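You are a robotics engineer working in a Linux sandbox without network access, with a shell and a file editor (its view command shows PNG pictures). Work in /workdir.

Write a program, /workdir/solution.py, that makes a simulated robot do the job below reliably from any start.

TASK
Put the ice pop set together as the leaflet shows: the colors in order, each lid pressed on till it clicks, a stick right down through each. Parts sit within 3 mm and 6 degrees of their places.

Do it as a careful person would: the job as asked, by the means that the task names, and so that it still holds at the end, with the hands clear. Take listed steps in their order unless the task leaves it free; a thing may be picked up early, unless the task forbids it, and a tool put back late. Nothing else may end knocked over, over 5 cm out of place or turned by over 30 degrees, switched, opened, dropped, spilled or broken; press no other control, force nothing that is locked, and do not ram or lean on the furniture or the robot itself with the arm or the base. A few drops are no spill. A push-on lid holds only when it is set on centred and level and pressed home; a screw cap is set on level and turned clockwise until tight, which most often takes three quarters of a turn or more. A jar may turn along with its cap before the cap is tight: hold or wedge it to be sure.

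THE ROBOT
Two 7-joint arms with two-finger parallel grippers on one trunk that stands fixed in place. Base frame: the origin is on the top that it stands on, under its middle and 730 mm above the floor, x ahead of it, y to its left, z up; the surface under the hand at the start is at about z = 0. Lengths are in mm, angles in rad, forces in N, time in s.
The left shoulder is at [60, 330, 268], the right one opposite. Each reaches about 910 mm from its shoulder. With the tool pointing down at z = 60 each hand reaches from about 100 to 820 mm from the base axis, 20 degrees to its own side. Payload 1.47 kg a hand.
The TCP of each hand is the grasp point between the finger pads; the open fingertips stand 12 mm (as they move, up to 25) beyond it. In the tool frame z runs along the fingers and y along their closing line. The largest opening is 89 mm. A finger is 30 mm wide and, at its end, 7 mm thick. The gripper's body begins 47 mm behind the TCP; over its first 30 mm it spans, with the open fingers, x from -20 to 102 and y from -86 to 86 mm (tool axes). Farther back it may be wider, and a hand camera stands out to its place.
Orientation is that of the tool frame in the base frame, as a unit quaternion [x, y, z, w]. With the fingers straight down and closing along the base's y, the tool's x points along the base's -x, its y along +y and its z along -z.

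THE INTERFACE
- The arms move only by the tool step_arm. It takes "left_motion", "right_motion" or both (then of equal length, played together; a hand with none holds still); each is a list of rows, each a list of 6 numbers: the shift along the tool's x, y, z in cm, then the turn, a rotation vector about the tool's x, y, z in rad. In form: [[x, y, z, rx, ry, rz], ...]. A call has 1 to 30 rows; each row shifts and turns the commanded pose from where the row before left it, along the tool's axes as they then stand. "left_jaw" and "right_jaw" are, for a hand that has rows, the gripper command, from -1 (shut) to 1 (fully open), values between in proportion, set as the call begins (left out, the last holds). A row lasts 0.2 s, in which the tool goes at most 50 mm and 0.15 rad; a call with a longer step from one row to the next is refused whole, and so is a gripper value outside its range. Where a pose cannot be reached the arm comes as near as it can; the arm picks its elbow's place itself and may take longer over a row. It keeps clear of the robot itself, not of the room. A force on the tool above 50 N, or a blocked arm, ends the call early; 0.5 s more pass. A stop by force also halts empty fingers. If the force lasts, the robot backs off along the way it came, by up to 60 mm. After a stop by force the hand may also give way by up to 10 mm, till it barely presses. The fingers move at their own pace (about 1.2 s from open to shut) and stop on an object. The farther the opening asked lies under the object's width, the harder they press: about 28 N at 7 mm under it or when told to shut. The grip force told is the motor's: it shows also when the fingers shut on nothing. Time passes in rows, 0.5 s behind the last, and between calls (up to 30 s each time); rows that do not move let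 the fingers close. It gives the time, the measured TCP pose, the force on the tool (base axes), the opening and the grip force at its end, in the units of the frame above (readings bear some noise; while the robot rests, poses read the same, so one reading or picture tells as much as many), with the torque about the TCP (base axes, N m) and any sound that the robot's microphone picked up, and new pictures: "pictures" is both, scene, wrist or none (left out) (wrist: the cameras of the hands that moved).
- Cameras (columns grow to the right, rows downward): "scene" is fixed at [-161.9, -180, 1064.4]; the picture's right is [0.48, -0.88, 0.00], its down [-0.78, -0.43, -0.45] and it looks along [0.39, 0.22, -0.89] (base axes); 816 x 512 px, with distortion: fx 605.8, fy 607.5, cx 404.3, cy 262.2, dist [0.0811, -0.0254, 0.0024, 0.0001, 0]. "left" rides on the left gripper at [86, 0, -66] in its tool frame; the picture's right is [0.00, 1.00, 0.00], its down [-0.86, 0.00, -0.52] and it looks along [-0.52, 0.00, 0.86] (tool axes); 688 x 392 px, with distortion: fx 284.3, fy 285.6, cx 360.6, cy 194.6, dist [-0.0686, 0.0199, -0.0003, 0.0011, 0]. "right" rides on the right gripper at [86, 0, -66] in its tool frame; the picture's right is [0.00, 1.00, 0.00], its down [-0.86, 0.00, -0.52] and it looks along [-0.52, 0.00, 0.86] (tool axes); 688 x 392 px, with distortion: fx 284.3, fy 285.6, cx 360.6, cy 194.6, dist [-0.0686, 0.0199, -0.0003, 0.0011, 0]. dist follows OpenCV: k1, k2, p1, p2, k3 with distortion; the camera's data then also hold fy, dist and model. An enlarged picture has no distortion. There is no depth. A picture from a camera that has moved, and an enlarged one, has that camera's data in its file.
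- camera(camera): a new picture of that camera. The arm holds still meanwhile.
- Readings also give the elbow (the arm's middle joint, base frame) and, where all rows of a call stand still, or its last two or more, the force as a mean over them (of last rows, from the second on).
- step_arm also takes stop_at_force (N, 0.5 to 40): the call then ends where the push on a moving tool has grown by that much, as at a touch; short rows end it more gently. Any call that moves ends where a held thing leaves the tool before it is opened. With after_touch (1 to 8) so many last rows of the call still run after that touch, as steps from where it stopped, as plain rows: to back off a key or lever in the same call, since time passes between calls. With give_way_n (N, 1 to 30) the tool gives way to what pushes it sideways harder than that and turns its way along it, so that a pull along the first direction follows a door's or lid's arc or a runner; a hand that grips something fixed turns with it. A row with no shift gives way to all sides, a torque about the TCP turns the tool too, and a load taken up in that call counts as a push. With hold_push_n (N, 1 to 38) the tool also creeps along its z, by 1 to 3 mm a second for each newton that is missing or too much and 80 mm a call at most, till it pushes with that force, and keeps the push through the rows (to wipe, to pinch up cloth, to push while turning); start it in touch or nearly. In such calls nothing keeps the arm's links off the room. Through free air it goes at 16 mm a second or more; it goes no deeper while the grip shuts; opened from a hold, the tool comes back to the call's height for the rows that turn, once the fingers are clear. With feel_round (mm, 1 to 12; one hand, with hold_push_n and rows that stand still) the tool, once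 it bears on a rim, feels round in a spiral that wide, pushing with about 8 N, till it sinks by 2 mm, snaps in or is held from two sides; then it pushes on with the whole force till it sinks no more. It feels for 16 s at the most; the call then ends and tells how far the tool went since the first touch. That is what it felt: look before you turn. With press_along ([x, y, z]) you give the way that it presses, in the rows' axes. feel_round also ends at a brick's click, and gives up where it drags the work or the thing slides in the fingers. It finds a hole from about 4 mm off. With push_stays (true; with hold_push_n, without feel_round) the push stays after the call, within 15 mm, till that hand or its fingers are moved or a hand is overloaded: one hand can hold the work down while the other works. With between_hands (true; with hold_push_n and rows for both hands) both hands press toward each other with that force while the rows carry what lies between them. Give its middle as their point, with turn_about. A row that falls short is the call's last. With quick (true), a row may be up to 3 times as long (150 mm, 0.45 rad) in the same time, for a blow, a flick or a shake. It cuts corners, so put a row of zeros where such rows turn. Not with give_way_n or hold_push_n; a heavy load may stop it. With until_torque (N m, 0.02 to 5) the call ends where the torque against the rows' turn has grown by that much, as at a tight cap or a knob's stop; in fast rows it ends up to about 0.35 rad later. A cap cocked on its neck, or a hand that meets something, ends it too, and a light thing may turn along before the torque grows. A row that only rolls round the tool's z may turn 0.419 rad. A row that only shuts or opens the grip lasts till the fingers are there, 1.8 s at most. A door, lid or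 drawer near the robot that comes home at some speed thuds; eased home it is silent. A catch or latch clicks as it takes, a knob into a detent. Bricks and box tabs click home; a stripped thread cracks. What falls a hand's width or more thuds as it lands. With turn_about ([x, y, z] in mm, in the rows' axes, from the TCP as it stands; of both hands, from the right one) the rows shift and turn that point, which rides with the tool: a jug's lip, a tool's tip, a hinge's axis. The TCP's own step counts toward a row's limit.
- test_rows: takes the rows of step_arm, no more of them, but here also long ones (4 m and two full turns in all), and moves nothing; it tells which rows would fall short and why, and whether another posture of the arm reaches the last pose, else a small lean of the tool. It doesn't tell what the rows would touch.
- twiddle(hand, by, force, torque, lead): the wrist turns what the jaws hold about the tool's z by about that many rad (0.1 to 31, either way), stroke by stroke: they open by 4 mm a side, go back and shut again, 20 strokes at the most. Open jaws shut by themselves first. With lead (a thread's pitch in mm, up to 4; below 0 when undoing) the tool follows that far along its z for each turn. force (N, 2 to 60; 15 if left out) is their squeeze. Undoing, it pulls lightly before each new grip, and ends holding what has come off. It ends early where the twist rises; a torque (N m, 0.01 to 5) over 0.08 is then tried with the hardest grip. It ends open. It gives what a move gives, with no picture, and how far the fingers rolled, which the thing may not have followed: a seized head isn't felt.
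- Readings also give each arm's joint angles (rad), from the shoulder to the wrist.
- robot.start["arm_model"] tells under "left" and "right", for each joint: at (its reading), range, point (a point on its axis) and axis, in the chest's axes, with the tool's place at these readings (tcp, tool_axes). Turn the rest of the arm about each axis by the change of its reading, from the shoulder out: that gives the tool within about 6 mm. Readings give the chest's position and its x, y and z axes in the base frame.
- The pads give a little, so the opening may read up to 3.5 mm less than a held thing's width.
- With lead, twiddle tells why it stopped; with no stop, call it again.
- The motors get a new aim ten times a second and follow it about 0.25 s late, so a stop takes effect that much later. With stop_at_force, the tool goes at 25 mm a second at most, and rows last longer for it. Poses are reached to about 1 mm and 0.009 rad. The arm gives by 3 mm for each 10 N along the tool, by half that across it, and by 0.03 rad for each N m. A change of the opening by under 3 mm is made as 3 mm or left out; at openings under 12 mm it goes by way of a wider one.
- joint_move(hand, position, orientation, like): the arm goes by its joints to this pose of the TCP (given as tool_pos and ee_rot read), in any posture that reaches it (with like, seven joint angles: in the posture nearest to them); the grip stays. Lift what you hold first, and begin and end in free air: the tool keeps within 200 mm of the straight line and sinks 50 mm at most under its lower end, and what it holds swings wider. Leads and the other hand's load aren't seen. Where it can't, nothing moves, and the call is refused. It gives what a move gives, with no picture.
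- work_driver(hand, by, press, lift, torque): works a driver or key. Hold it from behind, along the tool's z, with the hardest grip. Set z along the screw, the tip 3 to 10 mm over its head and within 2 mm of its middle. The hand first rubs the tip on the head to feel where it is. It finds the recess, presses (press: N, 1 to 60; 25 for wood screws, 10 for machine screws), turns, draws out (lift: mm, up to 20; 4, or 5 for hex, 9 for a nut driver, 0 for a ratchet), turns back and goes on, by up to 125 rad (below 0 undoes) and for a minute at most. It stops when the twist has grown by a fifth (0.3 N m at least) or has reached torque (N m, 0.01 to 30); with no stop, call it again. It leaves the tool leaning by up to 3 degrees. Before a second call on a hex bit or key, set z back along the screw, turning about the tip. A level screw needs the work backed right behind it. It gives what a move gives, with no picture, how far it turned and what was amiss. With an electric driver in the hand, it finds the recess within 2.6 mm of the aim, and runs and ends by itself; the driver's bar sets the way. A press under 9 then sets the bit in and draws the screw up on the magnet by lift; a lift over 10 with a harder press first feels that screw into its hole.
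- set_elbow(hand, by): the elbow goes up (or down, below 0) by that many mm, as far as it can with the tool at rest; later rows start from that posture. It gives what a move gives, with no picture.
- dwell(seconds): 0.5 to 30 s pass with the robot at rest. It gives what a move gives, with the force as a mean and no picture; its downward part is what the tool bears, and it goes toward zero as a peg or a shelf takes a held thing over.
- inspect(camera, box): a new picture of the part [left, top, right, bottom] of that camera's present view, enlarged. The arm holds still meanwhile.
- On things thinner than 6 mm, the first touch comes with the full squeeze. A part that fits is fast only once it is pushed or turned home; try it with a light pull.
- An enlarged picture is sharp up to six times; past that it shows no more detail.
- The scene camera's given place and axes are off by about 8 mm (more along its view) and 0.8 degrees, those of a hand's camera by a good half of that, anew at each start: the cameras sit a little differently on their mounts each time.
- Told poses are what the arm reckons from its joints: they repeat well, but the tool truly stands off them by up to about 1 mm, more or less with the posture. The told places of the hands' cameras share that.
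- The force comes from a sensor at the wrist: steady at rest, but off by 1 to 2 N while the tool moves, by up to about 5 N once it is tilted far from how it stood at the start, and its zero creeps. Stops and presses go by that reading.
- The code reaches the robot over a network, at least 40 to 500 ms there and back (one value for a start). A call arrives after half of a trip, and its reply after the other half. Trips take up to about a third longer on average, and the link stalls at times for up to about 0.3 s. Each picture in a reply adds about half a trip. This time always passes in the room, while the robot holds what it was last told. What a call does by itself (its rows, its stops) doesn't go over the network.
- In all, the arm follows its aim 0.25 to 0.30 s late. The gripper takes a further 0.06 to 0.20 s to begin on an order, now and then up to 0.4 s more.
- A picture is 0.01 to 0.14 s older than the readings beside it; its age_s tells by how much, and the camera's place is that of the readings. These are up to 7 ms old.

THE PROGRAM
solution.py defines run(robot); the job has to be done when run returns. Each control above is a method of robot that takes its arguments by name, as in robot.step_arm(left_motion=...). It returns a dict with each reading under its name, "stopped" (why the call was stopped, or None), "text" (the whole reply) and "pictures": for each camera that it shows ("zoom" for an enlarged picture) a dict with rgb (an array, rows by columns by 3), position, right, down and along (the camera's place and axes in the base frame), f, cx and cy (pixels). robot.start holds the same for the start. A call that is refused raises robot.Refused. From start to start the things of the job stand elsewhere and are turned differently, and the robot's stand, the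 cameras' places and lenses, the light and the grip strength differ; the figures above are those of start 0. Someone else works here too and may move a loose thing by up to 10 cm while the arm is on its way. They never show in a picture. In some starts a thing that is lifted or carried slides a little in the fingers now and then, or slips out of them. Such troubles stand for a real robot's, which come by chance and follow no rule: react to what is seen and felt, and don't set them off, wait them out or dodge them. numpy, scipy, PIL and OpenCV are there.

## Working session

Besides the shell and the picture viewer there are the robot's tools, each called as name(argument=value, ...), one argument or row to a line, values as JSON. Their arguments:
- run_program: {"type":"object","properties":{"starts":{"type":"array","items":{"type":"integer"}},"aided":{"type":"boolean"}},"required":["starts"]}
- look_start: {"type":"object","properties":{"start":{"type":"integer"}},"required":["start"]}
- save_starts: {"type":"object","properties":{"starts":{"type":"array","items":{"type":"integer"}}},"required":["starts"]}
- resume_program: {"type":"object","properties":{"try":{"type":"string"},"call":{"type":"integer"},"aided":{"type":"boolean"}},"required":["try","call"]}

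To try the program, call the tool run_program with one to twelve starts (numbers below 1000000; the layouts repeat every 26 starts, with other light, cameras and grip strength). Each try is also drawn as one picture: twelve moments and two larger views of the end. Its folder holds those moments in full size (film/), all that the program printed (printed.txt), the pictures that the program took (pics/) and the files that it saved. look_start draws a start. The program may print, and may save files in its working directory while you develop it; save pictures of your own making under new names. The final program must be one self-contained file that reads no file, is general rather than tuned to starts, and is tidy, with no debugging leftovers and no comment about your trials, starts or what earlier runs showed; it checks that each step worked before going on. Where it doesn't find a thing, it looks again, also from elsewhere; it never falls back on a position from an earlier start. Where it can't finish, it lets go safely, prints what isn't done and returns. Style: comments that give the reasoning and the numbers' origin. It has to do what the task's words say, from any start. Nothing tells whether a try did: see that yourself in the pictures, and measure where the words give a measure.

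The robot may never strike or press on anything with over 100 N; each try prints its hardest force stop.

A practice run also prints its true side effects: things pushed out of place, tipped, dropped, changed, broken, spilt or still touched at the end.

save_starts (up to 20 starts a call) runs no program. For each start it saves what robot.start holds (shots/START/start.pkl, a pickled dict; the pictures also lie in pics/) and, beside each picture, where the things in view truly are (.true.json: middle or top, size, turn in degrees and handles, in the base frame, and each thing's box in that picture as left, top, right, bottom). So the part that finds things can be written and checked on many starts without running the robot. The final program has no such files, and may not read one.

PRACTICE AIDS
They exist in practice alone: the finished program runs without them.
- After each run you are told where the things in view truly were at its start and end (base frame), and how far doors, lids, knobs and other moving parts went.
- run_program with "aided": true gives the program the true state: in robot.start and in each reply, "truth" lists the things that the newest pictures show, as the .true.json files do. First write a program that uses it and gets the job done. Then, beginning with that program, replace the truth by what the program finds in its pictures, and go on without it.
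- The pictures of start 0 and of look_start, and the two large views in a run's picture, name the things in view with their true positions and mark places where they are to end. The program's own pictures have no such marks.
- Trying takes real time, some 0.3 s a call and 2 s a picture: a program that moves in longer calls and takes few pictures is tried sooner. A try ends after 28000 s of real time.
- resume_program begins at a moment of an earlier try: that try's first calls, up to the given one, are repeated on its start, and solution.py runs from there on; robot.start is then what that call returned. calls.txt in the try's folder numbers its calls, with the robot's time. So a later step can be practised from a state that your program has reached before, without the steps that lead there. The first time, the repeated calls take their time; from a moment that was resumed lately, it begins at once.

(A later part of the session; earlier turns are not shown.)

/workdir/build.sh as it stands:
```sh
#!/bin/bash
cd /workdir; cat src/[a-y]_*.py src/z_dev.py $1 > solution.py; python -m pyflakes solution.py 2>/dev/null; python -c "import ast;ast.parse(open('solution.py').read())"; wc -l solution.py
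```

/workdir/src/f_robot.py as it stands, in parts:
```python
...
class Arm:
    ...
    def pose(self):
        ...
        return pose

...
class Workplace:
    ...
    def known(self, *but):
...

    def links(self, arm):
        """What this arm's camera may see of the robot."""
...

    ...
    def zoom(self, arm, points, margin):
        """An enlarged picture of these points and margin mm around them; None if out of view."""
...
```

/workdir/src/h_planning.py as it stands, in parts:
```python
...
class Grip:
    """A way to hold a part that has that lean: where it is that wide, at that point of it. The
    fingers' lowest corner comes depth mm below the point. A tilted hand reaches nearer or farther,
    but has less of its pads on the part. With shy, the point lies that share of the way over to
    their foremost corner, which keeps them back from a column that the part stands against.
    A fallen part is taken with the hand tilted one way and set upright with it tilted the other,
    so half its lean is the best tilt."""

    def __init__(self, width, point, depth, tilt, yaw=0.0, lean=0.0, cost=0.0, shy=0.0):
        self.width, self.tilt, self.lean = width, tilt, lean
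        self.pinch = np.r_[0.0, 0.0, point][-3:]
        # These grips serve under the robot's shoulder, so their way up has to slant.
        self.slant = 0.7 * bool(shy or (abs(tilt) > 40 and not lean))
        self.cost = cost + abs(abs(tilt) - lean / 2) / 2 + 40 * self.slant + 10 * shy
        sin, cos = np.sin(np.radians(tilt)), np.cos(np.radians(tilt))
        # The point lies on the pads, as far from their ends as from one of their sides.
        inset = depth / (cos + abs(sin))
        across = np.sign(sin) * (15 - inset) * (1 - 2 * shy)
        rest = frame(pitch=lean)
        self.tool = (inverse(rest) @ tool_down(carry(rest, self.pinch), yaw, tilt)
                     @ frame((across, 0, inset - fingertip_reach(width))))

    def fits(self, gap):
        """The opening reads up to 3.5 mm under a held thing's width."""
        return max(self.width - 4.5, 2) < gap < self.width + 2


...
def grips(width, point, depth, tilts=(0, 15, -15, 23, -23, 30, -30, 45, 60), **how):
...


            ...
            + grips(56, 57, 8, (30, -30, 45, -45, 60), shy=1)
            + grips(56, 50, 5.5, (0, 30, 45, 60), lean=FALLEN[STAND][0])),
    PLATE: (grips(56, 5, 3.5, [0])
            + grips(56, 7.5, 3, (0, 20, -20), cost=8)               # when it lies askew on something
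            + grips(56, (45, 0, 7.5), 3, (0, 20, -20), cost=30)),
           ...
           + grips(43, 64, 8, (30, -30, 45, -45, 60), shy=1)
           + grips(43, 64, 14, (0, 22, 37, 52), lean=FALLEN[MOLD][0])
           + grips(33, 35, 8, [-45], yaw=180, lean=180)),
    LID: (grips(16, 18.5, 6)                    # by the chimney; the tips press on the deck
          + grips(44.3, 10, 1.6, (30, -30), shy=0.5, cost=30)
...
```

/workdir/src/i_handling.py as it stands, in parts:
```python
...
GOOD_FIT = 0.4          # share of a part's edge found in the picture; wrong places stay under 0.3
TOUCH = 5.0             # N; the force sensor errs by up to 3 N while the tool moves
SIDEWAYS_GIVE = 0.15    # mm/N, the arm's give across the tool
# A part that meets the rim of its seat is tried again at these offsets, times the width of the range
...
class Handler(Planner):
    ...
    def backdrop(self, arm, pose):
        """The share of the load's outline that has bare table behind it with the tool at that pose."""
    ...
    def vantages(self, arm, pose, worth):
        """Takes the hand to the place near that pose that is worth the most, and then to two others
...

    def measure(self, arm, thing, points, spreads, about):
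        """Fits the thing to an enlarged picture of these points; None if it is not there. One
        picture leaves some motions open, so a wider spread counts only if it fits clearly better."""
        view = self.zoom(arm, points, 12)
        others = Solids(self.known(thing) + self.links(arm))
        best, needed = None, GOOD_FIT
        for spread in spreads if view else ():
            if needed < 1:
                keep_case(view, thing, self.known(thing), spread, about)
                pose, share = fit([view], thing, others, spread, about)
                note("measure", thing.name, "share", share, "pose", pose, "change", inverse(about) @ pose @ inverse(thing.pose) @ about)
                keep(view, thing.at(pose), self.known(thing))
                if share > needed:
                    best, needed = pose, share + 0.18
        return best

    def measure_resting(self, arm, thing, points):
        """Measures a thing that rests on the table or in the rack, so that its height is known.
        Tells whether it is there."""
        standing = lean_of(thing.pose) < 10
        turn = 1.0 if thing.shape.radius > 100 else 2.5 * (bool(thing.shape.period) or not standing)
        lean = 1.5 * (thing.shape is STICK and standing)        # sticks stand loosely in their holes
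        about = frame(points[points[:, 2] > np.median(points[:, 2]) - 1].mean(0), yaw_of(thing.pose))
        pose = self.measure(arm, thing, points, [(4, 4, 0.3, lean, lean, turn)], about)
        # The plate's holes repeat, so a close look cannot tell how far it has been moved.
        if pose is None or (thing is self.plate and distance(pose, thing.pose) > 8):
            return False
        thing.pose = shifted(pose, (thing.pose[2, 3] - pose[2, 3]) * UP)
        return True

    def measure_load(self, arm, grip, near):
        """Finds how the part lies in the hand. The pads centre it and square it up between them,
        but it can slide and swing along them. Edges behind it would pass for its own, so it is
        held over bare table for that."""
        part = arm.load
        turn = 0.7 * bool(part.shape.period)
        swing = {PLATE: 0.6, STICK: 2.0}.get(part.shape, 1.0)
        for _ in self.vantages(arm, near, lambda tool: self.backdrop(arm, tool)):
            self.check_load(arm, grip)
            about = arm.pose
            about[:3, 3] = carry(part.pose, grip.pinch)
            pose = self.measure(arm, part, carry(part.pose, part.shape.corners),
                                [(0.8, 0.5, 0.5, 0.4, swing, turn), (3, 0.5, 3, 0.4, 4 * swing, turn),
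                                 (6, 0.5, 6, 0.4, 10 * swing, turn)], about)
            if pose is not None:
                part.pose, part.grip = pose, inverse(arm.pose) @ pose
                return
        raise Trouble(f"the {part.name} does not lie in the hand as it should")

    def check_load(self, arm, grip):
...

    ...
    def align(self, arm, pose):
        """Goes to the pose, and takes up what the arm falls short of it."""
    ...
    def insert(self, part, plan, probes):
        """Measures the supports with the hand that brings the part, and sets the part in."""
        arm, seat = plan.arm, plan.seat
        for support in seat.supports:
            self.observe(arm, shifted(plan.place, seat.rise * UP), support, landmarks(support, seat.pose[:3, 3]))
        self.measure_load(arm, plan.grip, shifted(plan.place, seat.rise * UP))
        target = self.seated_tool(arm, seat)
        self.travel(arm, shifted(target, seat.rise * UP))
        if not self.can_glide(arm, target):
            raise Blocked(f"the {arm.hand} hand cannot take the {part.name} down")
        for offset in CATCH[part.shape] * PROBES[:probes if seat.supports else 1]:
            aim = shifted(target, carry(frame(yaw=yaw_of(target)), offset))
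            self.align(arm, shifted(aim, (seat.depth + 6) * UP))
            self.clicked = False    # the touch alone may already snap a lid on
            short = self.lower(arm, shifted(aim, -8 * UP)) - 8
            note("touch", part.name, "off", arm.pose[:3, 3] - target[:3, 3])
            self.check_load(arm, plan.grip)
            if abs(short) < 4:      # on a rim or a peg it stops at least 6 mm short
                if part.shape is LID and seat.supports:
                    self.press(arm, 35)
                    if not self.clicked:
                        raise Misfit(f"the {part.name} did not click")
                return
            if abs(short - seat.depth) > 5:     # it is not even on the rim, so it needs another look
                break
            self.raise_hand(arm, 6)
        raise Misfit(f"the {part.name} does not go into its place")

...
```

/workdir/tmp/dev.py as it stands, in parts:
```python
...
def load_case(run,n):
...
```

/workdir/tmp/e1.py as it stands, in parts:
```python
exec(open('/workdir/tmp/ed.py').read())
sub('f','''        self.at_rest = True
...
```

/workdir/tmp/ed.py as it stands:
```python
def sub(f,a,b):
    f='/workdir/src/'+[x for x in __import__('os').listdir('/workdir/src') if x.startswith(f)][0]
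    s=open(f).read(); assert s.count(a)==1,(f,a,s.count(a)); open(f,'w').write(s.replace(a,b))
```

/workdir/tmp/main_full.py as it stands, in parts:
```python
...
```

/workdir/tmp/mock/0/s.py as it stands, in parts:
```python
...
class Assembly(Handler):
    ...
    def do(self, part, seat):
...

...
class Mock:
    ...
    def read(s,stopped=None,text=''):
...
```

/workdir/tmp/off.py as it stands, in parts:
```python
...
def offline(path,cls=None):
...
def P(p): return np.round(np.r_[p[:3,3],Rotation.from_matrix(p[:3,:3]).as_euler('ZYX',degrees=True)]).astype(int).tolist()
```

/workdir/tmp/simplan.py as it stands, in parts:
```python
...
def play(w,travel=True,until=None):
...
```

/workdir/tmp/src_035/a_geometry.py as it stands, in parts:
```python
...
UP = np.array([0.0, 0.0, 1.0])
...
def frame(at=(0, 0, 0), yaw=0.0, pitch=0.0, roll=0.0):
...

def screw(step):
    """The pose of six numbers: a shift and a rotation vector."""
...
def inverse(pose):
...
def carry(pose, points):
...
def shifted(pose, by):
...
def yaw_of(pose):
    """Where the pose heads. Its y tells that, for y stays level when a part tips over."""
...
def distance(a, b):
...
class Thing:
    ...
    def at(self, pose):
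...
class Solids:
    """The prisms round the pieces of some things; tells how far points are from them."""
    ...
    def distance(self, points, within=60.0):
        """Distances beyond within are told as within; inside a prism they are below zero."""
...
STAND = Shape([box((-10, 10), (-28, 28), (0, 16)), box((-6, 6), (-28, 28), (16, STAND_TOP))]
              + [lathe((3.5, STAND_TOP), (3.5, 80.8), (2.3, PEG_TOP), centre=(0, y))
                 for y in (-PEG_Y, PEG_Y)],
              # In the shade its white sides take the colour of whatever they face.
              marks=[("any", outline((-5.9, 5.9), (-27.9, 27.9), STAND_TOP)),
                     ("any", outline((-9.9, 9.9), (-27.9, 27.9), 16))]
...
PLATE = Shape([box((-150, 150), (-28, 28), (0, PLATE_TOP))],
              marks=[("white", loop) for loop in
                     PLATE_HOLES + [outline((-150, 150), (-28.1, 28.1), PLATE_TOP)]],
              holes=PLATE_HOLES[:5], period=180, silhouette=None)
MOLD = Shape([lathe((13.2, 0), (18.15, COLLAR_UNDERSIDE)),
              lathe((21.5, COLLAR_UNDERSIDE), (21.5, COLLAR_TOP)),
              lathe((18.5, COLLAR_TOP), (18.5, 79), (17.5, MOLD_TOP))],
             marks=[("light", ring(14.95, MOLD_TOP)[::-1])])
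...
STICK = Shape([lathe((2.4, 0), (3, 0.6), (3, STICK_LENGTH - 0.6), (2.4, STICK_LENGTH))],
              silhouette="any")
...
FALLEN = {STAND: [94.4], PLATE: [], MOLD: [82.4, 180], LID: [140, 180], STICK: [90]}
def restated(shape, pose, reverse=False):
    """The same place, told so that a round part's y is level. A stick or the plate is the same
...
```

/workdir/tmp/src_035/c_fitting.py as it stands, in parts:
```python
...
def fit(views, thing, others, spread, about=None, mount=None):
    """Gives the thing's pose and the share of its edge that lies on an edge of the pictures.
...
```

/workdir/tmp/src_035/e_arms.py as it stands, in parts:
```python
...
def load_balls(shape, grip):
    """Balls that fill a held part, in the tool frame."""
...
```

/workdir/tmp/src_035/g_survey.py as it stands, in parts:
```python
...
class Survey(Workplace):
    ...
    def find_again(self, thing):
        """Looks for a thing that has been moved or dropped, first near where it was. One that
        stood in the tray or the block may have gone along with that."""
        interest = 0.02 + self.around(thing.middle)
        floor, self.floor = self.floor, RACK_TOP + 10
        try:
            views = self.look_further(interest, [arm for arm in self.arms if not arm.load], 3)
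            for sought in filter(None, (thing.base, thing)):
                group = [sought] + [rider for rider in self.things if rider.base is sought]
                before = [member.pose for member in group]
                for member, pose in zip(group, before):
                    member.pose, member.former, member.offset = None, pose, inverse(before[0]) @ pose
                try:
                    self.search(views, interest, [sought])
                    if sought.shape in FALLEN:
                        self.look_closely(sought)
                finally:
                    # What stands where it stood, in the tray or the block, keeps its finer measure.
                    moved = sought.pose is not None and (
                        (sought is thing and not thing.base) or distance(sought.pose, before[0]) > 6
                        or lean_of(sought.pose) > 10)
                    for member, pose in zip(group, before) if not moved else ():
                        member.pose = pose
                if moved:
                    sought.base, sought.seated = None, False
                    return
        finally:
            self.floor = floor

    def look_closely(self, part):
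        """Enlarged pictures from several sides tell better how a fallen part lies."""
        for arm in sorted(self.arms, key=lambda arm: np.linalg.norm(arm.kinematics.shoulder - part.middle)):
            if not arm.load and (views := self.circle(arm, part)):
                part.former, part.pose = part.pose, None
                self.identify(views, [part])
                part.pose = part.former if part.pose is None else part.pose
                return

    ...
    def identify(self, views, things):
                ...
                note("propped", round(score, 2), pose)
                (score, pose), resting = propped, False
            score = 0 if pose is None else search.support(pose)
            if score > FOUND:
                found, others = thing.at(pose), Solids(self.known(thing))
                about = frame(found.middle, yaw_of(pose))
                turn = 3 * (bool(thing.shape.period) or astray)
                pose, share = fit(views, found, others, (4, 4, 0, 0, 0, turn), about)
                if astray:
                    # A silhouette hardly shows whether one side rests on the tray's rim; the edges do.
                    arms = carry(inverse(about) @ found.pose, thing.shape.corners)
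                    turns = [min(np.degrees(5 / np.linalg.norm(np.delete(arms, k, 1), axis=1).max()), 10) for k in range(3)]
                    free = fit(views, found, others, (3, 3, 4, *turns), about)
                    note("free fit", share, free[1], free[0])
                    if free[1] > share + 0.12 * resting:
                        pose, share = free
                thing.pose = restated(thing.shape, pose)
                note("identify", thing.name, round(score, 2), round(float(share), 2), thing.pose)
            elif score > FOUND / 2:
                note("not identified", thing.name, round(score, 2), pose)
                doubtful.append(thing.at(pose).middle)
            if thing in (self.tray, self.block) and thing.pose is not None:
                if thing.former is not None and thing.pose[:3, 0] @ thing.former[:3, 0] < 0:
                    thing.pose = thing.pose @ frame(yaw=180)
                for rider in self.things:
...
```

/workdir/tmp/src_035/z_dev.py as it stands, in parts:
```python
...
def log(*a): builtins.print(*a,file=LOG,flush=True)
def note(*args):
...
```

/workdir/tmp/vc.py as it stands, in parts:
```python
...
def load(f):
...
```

```bash
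cd /workdir && cat > tmp/b_slide.py <<'EOT'
# in-hand benchmark with made-up slides; keeps every hypothesis's result so that rules can be compared
exec(open('tmp/dev.py').read())
import re
def cases(run):
    L=open(f'runs/{run}/log.txt').read().split('\n'); k=0
    for i,l in enumerate(L):
        if l.startswith('PLAN'): k=0; bad=False
        if l.startswith(('touch','TROUBLE')): bad=True
        if l.startswith('measure') and not L[i-1].strip().startswith('fit pic'):
            n=int(L[i+1].split()[-1]); c=pickle.load(open(f'runs/{run}/cases/{n:03d}.pkl','rb'))
            if c['held'] and not bad:
                bad=True
                t=[x for x in L[i:] if x.startswith(('touch','PLAN'))][:1]
                if t and t[0].startswith('touch') and -2<eval(t[0].split('off ')[1])[2]<2.2: yield n
SL=[(0,0,0,0,0,0),(0,0,5,0,0,0),(0,0,10,0,0,0),(2,0,3,0,4,0)]
R=[]
for run in sys.argv[2:]:
    for n in cases(run):
        v,t,o,c=load_case(run,n); ab=c['about']; ab=frame(ab[:3,3],yaw_of(ab)); others=Solids(o); r=[]
        turn = 0.7 * bool(t.shape.period); swing = {PLATE: 0.6, STICK: 2.0}.get(t.shape, 1.0)
        H=[(0.8,0.5,0.5,0.4,swing,turn),(0.8,0.5,6,0.4,swing,turn),(3,0.5,4,0.4,4*swing,turn),(6,0.5,6,0.4,10*swing,turn)]
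        foot=np.array([0,0,0.]) if t.pose[2,2]>0 else np.array([0,0,t.shape.high[2]])
        ref=None
        for s in SL:
            t2=t.at(ab@screw(np.array(s,float))@inverse(ab)@t.pose); ab2=shifted(ab,s[2]*UP); rr=[]
            for h in H:
                p,sh=fit([v],t2,others,h,ab2)
                if ref is None: ref=p
                e=carry(p,foot)-carry(ref,foot); rr.append((sh,np.linalg.norm(e[:2]),e[2]))
            r.append(rr)
        R.append((run,n,t.name.split()[-1],np.array(r)))
pickle.dump(R,open(sys.argv[1],'wb'))
EOT
cat > tmp/b_slide_show.py <<'EOT'
import pickle,numpy as np,sys
R=pickle.load(open('/workdir/tmp/h1.pkl','rb'))+pickle.load(open('/workdir/tmp/h2.pkl','rb'))
for rule in ([0,9,.18,.18],[0,.03,.18,.2],[0,.05,.12,.18],[0,.0,.1,.15],[9,0,.1,.15],[0,.08,.18,.2]):
  print(rule)
  for nm in ('stand','plate','mold','lid','stick'):
    A=np.array([r[3] for r in R if r[2]==nm]); k=(A[...,0]-rule).argmax(2); B=np.take_along_axis(A,k[...,None,None],2)[:,:,0]
    print('  %-6s%3d'%(nm,len(A)),' | '.join('xy %.1f >1:%2d z>2:%2d'%(np.median(B[:,s,1]),(B[:,s,1]>1).sum(),(abs(B[:,s,2])>2).sum()) for s in range(B.shape[1])))
EOT
export OMP_NUM_THREADS=1 OPENBLAS_NUM_THREADS=1; time (python tmp/b_slide.py tmp/h1.pkl 035_start17 035_start18 035_start20 036_start22 036_start23 & python tmp/b_slide.py tmp/h2.pkl 035_start21 035_start19 036_start24 036_start25 036_start12; wait); python tmp/b_slide_show.py
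```

```text
[0, 9, 0.18, 0.18]
  stand  20 xy 0.0 >1: 0 z>2: 0 | xy 2.2 >1:16 z>2:15 | xy 0.8 >1: 9 z>2: 8 | xy 2.5 >1:13 z>2:10
  plate   9 xy 0.0 >1: 0 z>2: 0 | xy 0.4 >1: 0 z>2: 0 | xy 0.1 >1: 0 z>2: 0 | xy 0.3 >1: 0 z>2: 0
  mold   50 xy 0.0 >1: 0 z>2: 0 | xy 0.3 >1:21 z>2:19 | xy 0.1 >1: 5 z>2: 1 | xy 0.2 >1: 9 z>2: 0
  lid    50 xy 0.0 >1: 0 z>2: 0 | xy 0.6 >1:14 z>2:10 | xy 0.6 >1:12 z>2: 3 | xy 0.6 >1:16 z>2: 1
  stick  42 xy 0.0 >1: 0 z>2: 0 | xy 2.1 >1:42 z>2:42 | xy 4.2 >1:42 z>2:42 | xy 1.4 >1:42 z>2:42
[0, 0.03, 0.18, 0.2]
  stand  20 xy 0.0 >1: 0 z>2: 0 | xy 0.2 >1: 4 z>2: 3 | xy 0.2 >1: 4 z>2: 3 | xy 1.0 >1:10 z>2: 9
  plate   9 xy 0.0 >1: 0 z>2: 0 | xy 0.1 >1: 0 z>2: 0 | xy 0.1 >1: 0 z>2: 0 | xy 0.2 >1: 0 z>2: 0
  mold   50 xy 0.0 >1: 0 z>2: 0 | xy 0.1 >1: 2 z>2: 2 | xy 0.1 >1: 0 z>2: 0 | xy 0.2 >1: 3 z>2: 0
  lid    50 xy 0.0 >1: 0 z>2: 0 | xy 0.4 >1: 1 z>2: 1 | xy 0.4 >1: 0 z>2: 0 | xy 0.5 >1:10 z>2: 6
  stick  42 xy 0.0 >1: 0 z>2: 0 | xy 2.1 >1:42 z>2:42 | xy 4.2 >1:42 z>2:42 | xy 1.4 >1:42 z>2:42
[0, 0.05, 0.12, 0.18]
  stand  20 xy 0.0 >1: 0 z>2: 0 | xy 0.2 >1: 4 z>2: 3 | xy 0.2 >1: 5 z>2: 3 | xy 0.9 >1: 9 z>2: 7
  plate   9 xy 0.0 >1: 0 z>2: 0 | xy 0.1 >1: 0 z>2: 0 | xy 0.1 >1: 0 z>2: 0 | xy 0.2 >1: 0 z>2: 0
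  mold   50 xy 0.0 >1: 0 z>2: 0 | xy 0.1 >1: 2 z>2: 2 | xy 0.1 >1: 0 z>2: 0 | xy 0.2 >1: 3 z>2: 0
  lid    50 xy 0.0 >1: 0 z>2: 0 | xy 0.4 >1: 3 z>2: 3 | xy 0.4 >1: 0 z>2: 0 | xy 0.5 >1:10 z>2: 2
  stick  42 xy 0.0 >1: 0 z>2: 0 | xy 2.1 >1:42 z>2:42 | xy 4.2 >1:42 z>2:42 | xy 1.4 >1:42 z>2:42
[0, 0.0, 0.1, 0.15]
  stand  20 xy 0.0 >1: 0 z>2: 0 | xy 0.2 >1: 2 z>2: 1 | xy 0.2 >1: 2 z>2: 1 | xy 0.9 >1: 8 z>2: 8
  plate   9 xy 0.0 >1: 0 z>2: 0 | xy 0.1 >1: 0 z>2: 0 | xy 0.1 >1: 0 z>2: 0 | xy 0.1 >1: 0 z>2: 0
  mold   50 xy 0.0 >1: 0 z>2: 0 | xy 0.1 >1: 0 z>2: 0 | xy 0.1 >1: 0 z>2: 0 | xy 0.2 >1: 2 z>2: 0
  lid    50 xy 0.0 >1: 0 z>2: 0 | xy 0.4 >1: 0 z>2: 0 | xy 0.4 >1: 0 z>2: 0 | xy 0.5 >1: 9 z>2: 3
  stick  42 xy 0.0 >1: 2 z>2: 2 | xy 2.1 >1:42 z>2:42 | xy 4.2 >1:42 z>2:42 | xy 1.4 >1:42 z>2:42
[9, 0, 0.1, 0.15]
  stand  20 xy 0.1 >1: 0 z>2: 0 | xy 0.1 >1: 0 z>2: 1 | xy 0.2 >1: 2 z>2: 1 | xy 0.9 >1: 8 z>2: 7
  plate   9 xy 0.0 >1: 0 z>2: 0 | xy 0.1 >1: 0 z>2: 0 | xy 0.1 >1: 0 z>2: 0 | xy 0.1 >1: 0 z>2: 0
  mold   50 xy 0.1 >1: 0 z>2: 0 | xy 0.1 >1: 0 z>2: 0 | xy 0.1 >1: 0 z>2: 0 | xy 0.2 >1: 1 z>2: 1
  lid    50 xy 0.3 >1: 0 z>2: 0 | xy 0.4 >1: 0 z>2: 0 | xy 0.4 >1: 0 z>2: 0 | xy 0.5 >1: 9 z>2: 3
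  stick  42 xy 0.3 >1: 4 z>2: 4 | xy 1.7 >1:42 z>2:42 | xy 3.3 >1:42 z>2:42 | xy 2.8 >1:42 z>2:42
[0, 0.08, 0.18, 0.2]
  stand  20 xy 0.0 >1: 0 z>2: 0 | xy 0.5 >1: 9 z>2: 8 | xy 0.2 >1: 5 z>2: 3 | xy 1.0 >1:10 z>2: 9
  plate   9 xy 0.0 >1: 0 z>2: 0 | xy 0.3 >1: 0 z>2: 0 | xy 0.1 >1: 0 z>2: 0 | xy 0.3 >1: 0 z>2: 0
  mold   50 xy 0.0 >1: 0 z>2: 0 | xy 0.1 >1: 2 z>2: 2 | xy 0.1 >1: 0 z>2: 0 | xy 0.2 >1: 6 z>2: 0
  lid    50 xy 0.0 >1: 0 z>2: 0 | xy 0.4 >1: 4 z>2: 4 | xy 0.4 >1: 0 z>2: 0 | xy 0.5 >1:13 z>2: 3
  stick  42 xy 0.0 >1: 0 z>2: 0 | xy 2.1 >1:42 z>2:42 | xy 4.2 >1:42 z>2:42 | xy 1.4 >1:42 z>2:42
real	1m13.845s
user	2m20.658s
sys	0m1.624s
```

```bash
cd /workdir && cat > tmp/e2.py <<'EOT'
exec(open('/workdir/tmp/ed.py').read())
sub('i','''    def measure(self, arm, thing, points, spreads, about):
        """Fits the thing to an enlarged picture of these points; None if it is not there. One
        picture leaves some motions open, so a wider spread counts only if it fits clearly better."""
        view = self.zoom(arm, points, 12)
        others = Solids(self.known(thing) + self.links(arm))
        best, needed = None, GOOD_FIT
        for spread in spreads if view else ():
            if needed < 1:
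''','''    def measure(self, arm, thing, points, trials, about):
        """Fits the thing to an enlarged picture of these points; None if it is not there. A trial
        is (handicap, spread): one picture leaves some motions open, so an unlikely one has to fit
        clearly better."""
        view = self.zoom(arm, points, 12)
        others = Solids(self.known(thing) + self.links(arm))
        best, lead = None, GOOD_FIT
        for handicap, spread in trials if view else ():
            if lead < 1 - handicap:
''')
sub('i','''                if share > needed:
                    best, needed = pose, share + 0.18
''','''                if share - handicap > lead:
                    best, lead = pose, share - handicap
''')
sub('i','''        pose = self.measure(arm, thing, points, [(4, 4, 0.3, lean, lean, turn)], about)
''','''        # The narrow trial is for faint edges next to strong ones, which draw the wide one away.
        pose = self.measure(arm, thing, points, [(0, (4, 4, 0.3, lean, lean, turn)),
                                                 (0.1, (1, 1, 0.3, lean / 2, lean / 2, turn / 2))], about)
''')
sub('i','''        but it can slide and swing along them. Edges behind it would pass for its own, so it is
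        held over bare table for that."""''','''        but it can slide and swing along them, downward above all. Edges behind it would pass for
        its own, so it is held over bare table for that."""''')
sub('i','''        for _ in self.vantages(arm, near, lambda tool: self.backdrop(arm, tool)):
            self.check_load(arm, grip)
            about = arm.pose
            about[:3, 3] = carry(part.pose, grip.pinch)
            pose = self.measure(arm, part, carry(part.pose, part.shape.corners),
                                [(0.8, 0.5, 0.5, 0.4, swing, turn), (3, 0.5, 3, 0.4, 4 * swing, turn),
                                 (6, 0.5, 6, 0.4, 10 * swing, turn)], about)
''','''        drop = 0.5 if part.shape is STICK else 6.0      # a stick's slide looks like a swing; a touch tells
        for _ in self.vantages(arm, near, lambda tool: self.backdrop(arm, tool)):
            self.check_load(arm, grip)
            pose = self.measure(arm, part, carry(part.pose, part.shape.corners),
                                [(0, (0.8, 0.5, drop, 0.4, swing, turn)), (0.1, (3, 0.5, drop, 0.4, 4 * swing, turn)),
                                 (0.15, (6, 0.5, 6, 0.4, 10 * swing, turn))],
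                                frame(carry(part.pose, grip.pinch), yaw_of(arm.pose)))
''')
sub('i','''            self.align(arm, shifted(aim, (seat.depth + 6) * UP))
''','''            self.align(arm, shifted(aim, (seat.depth + SLIDE) * UP))
''')
sub('i','''            if abs(short) < 4:      # on a rim or a peg it stops at least 6 mm short
''','''            # On a rim or a peg it stops at least 6 mm short; a stick, 58 mm.
            if -4 < short < (SLIDE if part.shape is STICK else 4):
''')
sub('i','''            if abs(short - seat.depth) > 5:     # it is not even on the rim, so it needs another look
                break
''','''            if short > seat.depth + 2.5:        # it has slid down in the hand by that much
                part.grip = inverse(arm.pose) @ shifted(part.pose, (seat.depth - short) * UP)
            if not -5 < short - seat.depth <= 2.5:      # it needs another look
                break
''')
sub('i','''SIDEWAYS_GIVE = 0.15 ''','''SLIDE = 14.0            # the most that a part is taken to have slid down in the hand unseen
SIDEWAYS_GIVE = 0.15 ''')
# grips
sub('h','''    """A way to hold a part that has that lean: where it is that wide, at that point of it. The
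    fingers' lowest corner comes depth mm below the point.''','''    """A way to hold a part that has that lean (and spin about its own z): where it is that wide, at
    that point of it. The fingers' lowest corner comes depth mm below the point.''')
sub('h','''lean=0.0, cost=0.0, shy=0.0):''','''lean=0.0, spin=0.0, cost=0.0, shy=0.0):''')
sub('h','''        rest = frame(pitch=lean)
''','''        rest = frame(pitch=lean) @ frame(yaw=spin)
''')
sub('h','''            + grips(56, 50, 5.5, (0, 30, 45, 60), lean=FALLEN[STAND][0])),''','''            + grips(56, 50, 5.5, (0, 30, 45, 60), lean=FALLEN[STAND][0])
            + grips(56, 30, 5.5, (0, 30, 45, 60), yaw=180, lean=FALLEN[STAND][0], cost=15)
            + grips(12, (0, 14, 50), 12, (0, 30, 60), lean=90, spin=-90)),      # on its narrow side''')
sub('h','''           + grips(43, 64, 14, (0, 22, 37, 52), lean=FALLEN[MOLD][0])
''','''           + grips(43, 64, 14, (0, 22, 37, 52), lean=FALLEN[MOLD][0])
           + grips(43, 64, 14, (0, 30, 50), yaw=180, lean=FALLEN[MOLD][0], cost=15)
''')
# finding again
sub('g','''            for sought in filter(None, (thing.base, thing)):
                group''','''            for sought in filter(None, (thing.base, thing)):
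                if sought is not thing and self.confirm(views, sought):
                    continue
                group''')
sub('g','''    def look_closely(self, part):''','''    def confirm(self, views, thing):
        """Whether the views show the thing where it is thought to be."""
        pose, share = fit(views, thing, Solids(self.known(thing)), (3, 3, 0, 0, 0, 1))
        note("confirm", thing.name, share, pose)
        return share > 0.35 and distance(pose, thing.pose) < 6

    def look_closely(self, part):''')
sub('g','''                if astray:
                    # A silhouette hardly shows whether one side rests on the tray's rim; the edges do.
''','''                balls = load_balls(thing.shape, pose)
                alone = (Solids(others.things + self.fixed).distance(balls[:, :3]) > balls[:, 3] + 8).all()
                if astray and not (alone and resting):
                    # A silhouette hardly shows whether one side rests on the tray's rim; the edges do.
''')
sub('g','''                thing.pose = restated(thing.shape, pose)
''','''                if astray and alone:
                    pose = shifted(pose, -carry(pose, thing.shape.corners)[:, 2].min() * UP)
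                thing.pose = restated(thing.shape, pose)
''')
EOT
python tmp/e2.py && ./build.sh tmp/main_full.py && cat > tmp/t19.py <<'EOT'
exec(open('/workdir/tmp/simplan.py').read().split("if __name__")[0])
w=offline(sorted(glob.glob('/workdir/runs/036_start19/cp_*'))[-1])
print([P(s.pose) for s in w.stands]); print(play(w,until=w.plate))
w=offline(sorted(glob.glob('/workdir/runs/036_start19/cp_*'))[-1])
s=[s for s in w.stands if not s.seated][0]
s.pose=frame((200,100,28),40)@frame(pitch=90)@frame(yaw=90)
print(play(w,until=w.plate))
EOT
python tmp/t19.py
```

```text
2388 solution.py
[[319, 19, 4, -93, 0, 0], [157, -210, 11, 11, 86, 180]]
a<60~ a>45~ a< rP> (1s)
rM<~ gM<-15~ pM<-30~ FAIL no hand can take the stand to its place [200, 100, 28, 130, 0, 90] (2s)
```

```bash
cd /workdir && ls && wc -l src/*.py && ls tmp | head -100 && ls -d runs/* 2>/dev/null | tail -20
```

```text
build.sh
lib0.py
pics
probe.py
runs
shots
solution.py
src
start0
tmp
   325 src/a_geometry.py
   222 src/b_vision.py
   176 src/c_fitting.py
   120 src/d_finding.py
   235 src/e_arms.py
   251 src/f_robot.py
   260 src/g_survey.py
   232 src/h_planning.py
   334 src/i_handling.py
   144 src/k_job.py
    75 src/z_dev.py
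  2374 total
a.png
a1.png
b.png
b_all.py
b_held.py
b_held.sh
b_rest.py
b_slide.py
b_slide_show.py
b_white.py
b_white2.py
b_white3.py
br.sh
cal0.py
cal1.py
dev.py
e1.py
e10.py
e2.py
e3.py
e4.py
e5.py
e6.py
e7.py
e8.py
e9.py
ed.py
fing.py
fs.py
h1.pkl
h2.pkl
l0.png
l1.png
lay.pkl
lay.py
layouts.pkl
lg.sh
lids.py
lids2.py
lids3.py
m0.npy
m0.png
m1.png
m2.png
main_final.py
main_full.py
main_p.py
main_r.py
main_survey.py
main_x.py
mk.py
mock
mock.py
mont.py
o1
o1.txt
o2
o2.txt
off.py
p_uni.py
pole.py
pr.py
pr2.py
probes.py
prof.py
res.sh
seg.sh
sheet.py
simplan.py
slide.py
slides.py
slides2.py
sm.py
src_033
src_035
src_ctx5
t1.py
t10.py
t10b.py
t11.py
t19.py
t22.py
t6.py
t_arm.py
t_board.py
t_dim.py
t_dim2.py
t_fit.py
t_fit2.py
t_g.py
t_id.py
t_kin.py
t_near.py
t_self.py
t_set.py
t_stick.py
t_w2.py
t_wall.py
t_way3.py
t_way3b.py
runs/032_start14
runs/033_start10
runs/033_start11
runs/033_start14
runs/033_start15
runs/033_start16
runs/033_start17
runs/034_start17
runs/035_start17
runs/035_start18
runs/035_start19
runs/035_start20
runs/035_start21
runs/035_start22
runs/036_start12
runs/036_start19
runs/036_start22
runs/036_start23
runs/036_start24
runs/036_start25
```

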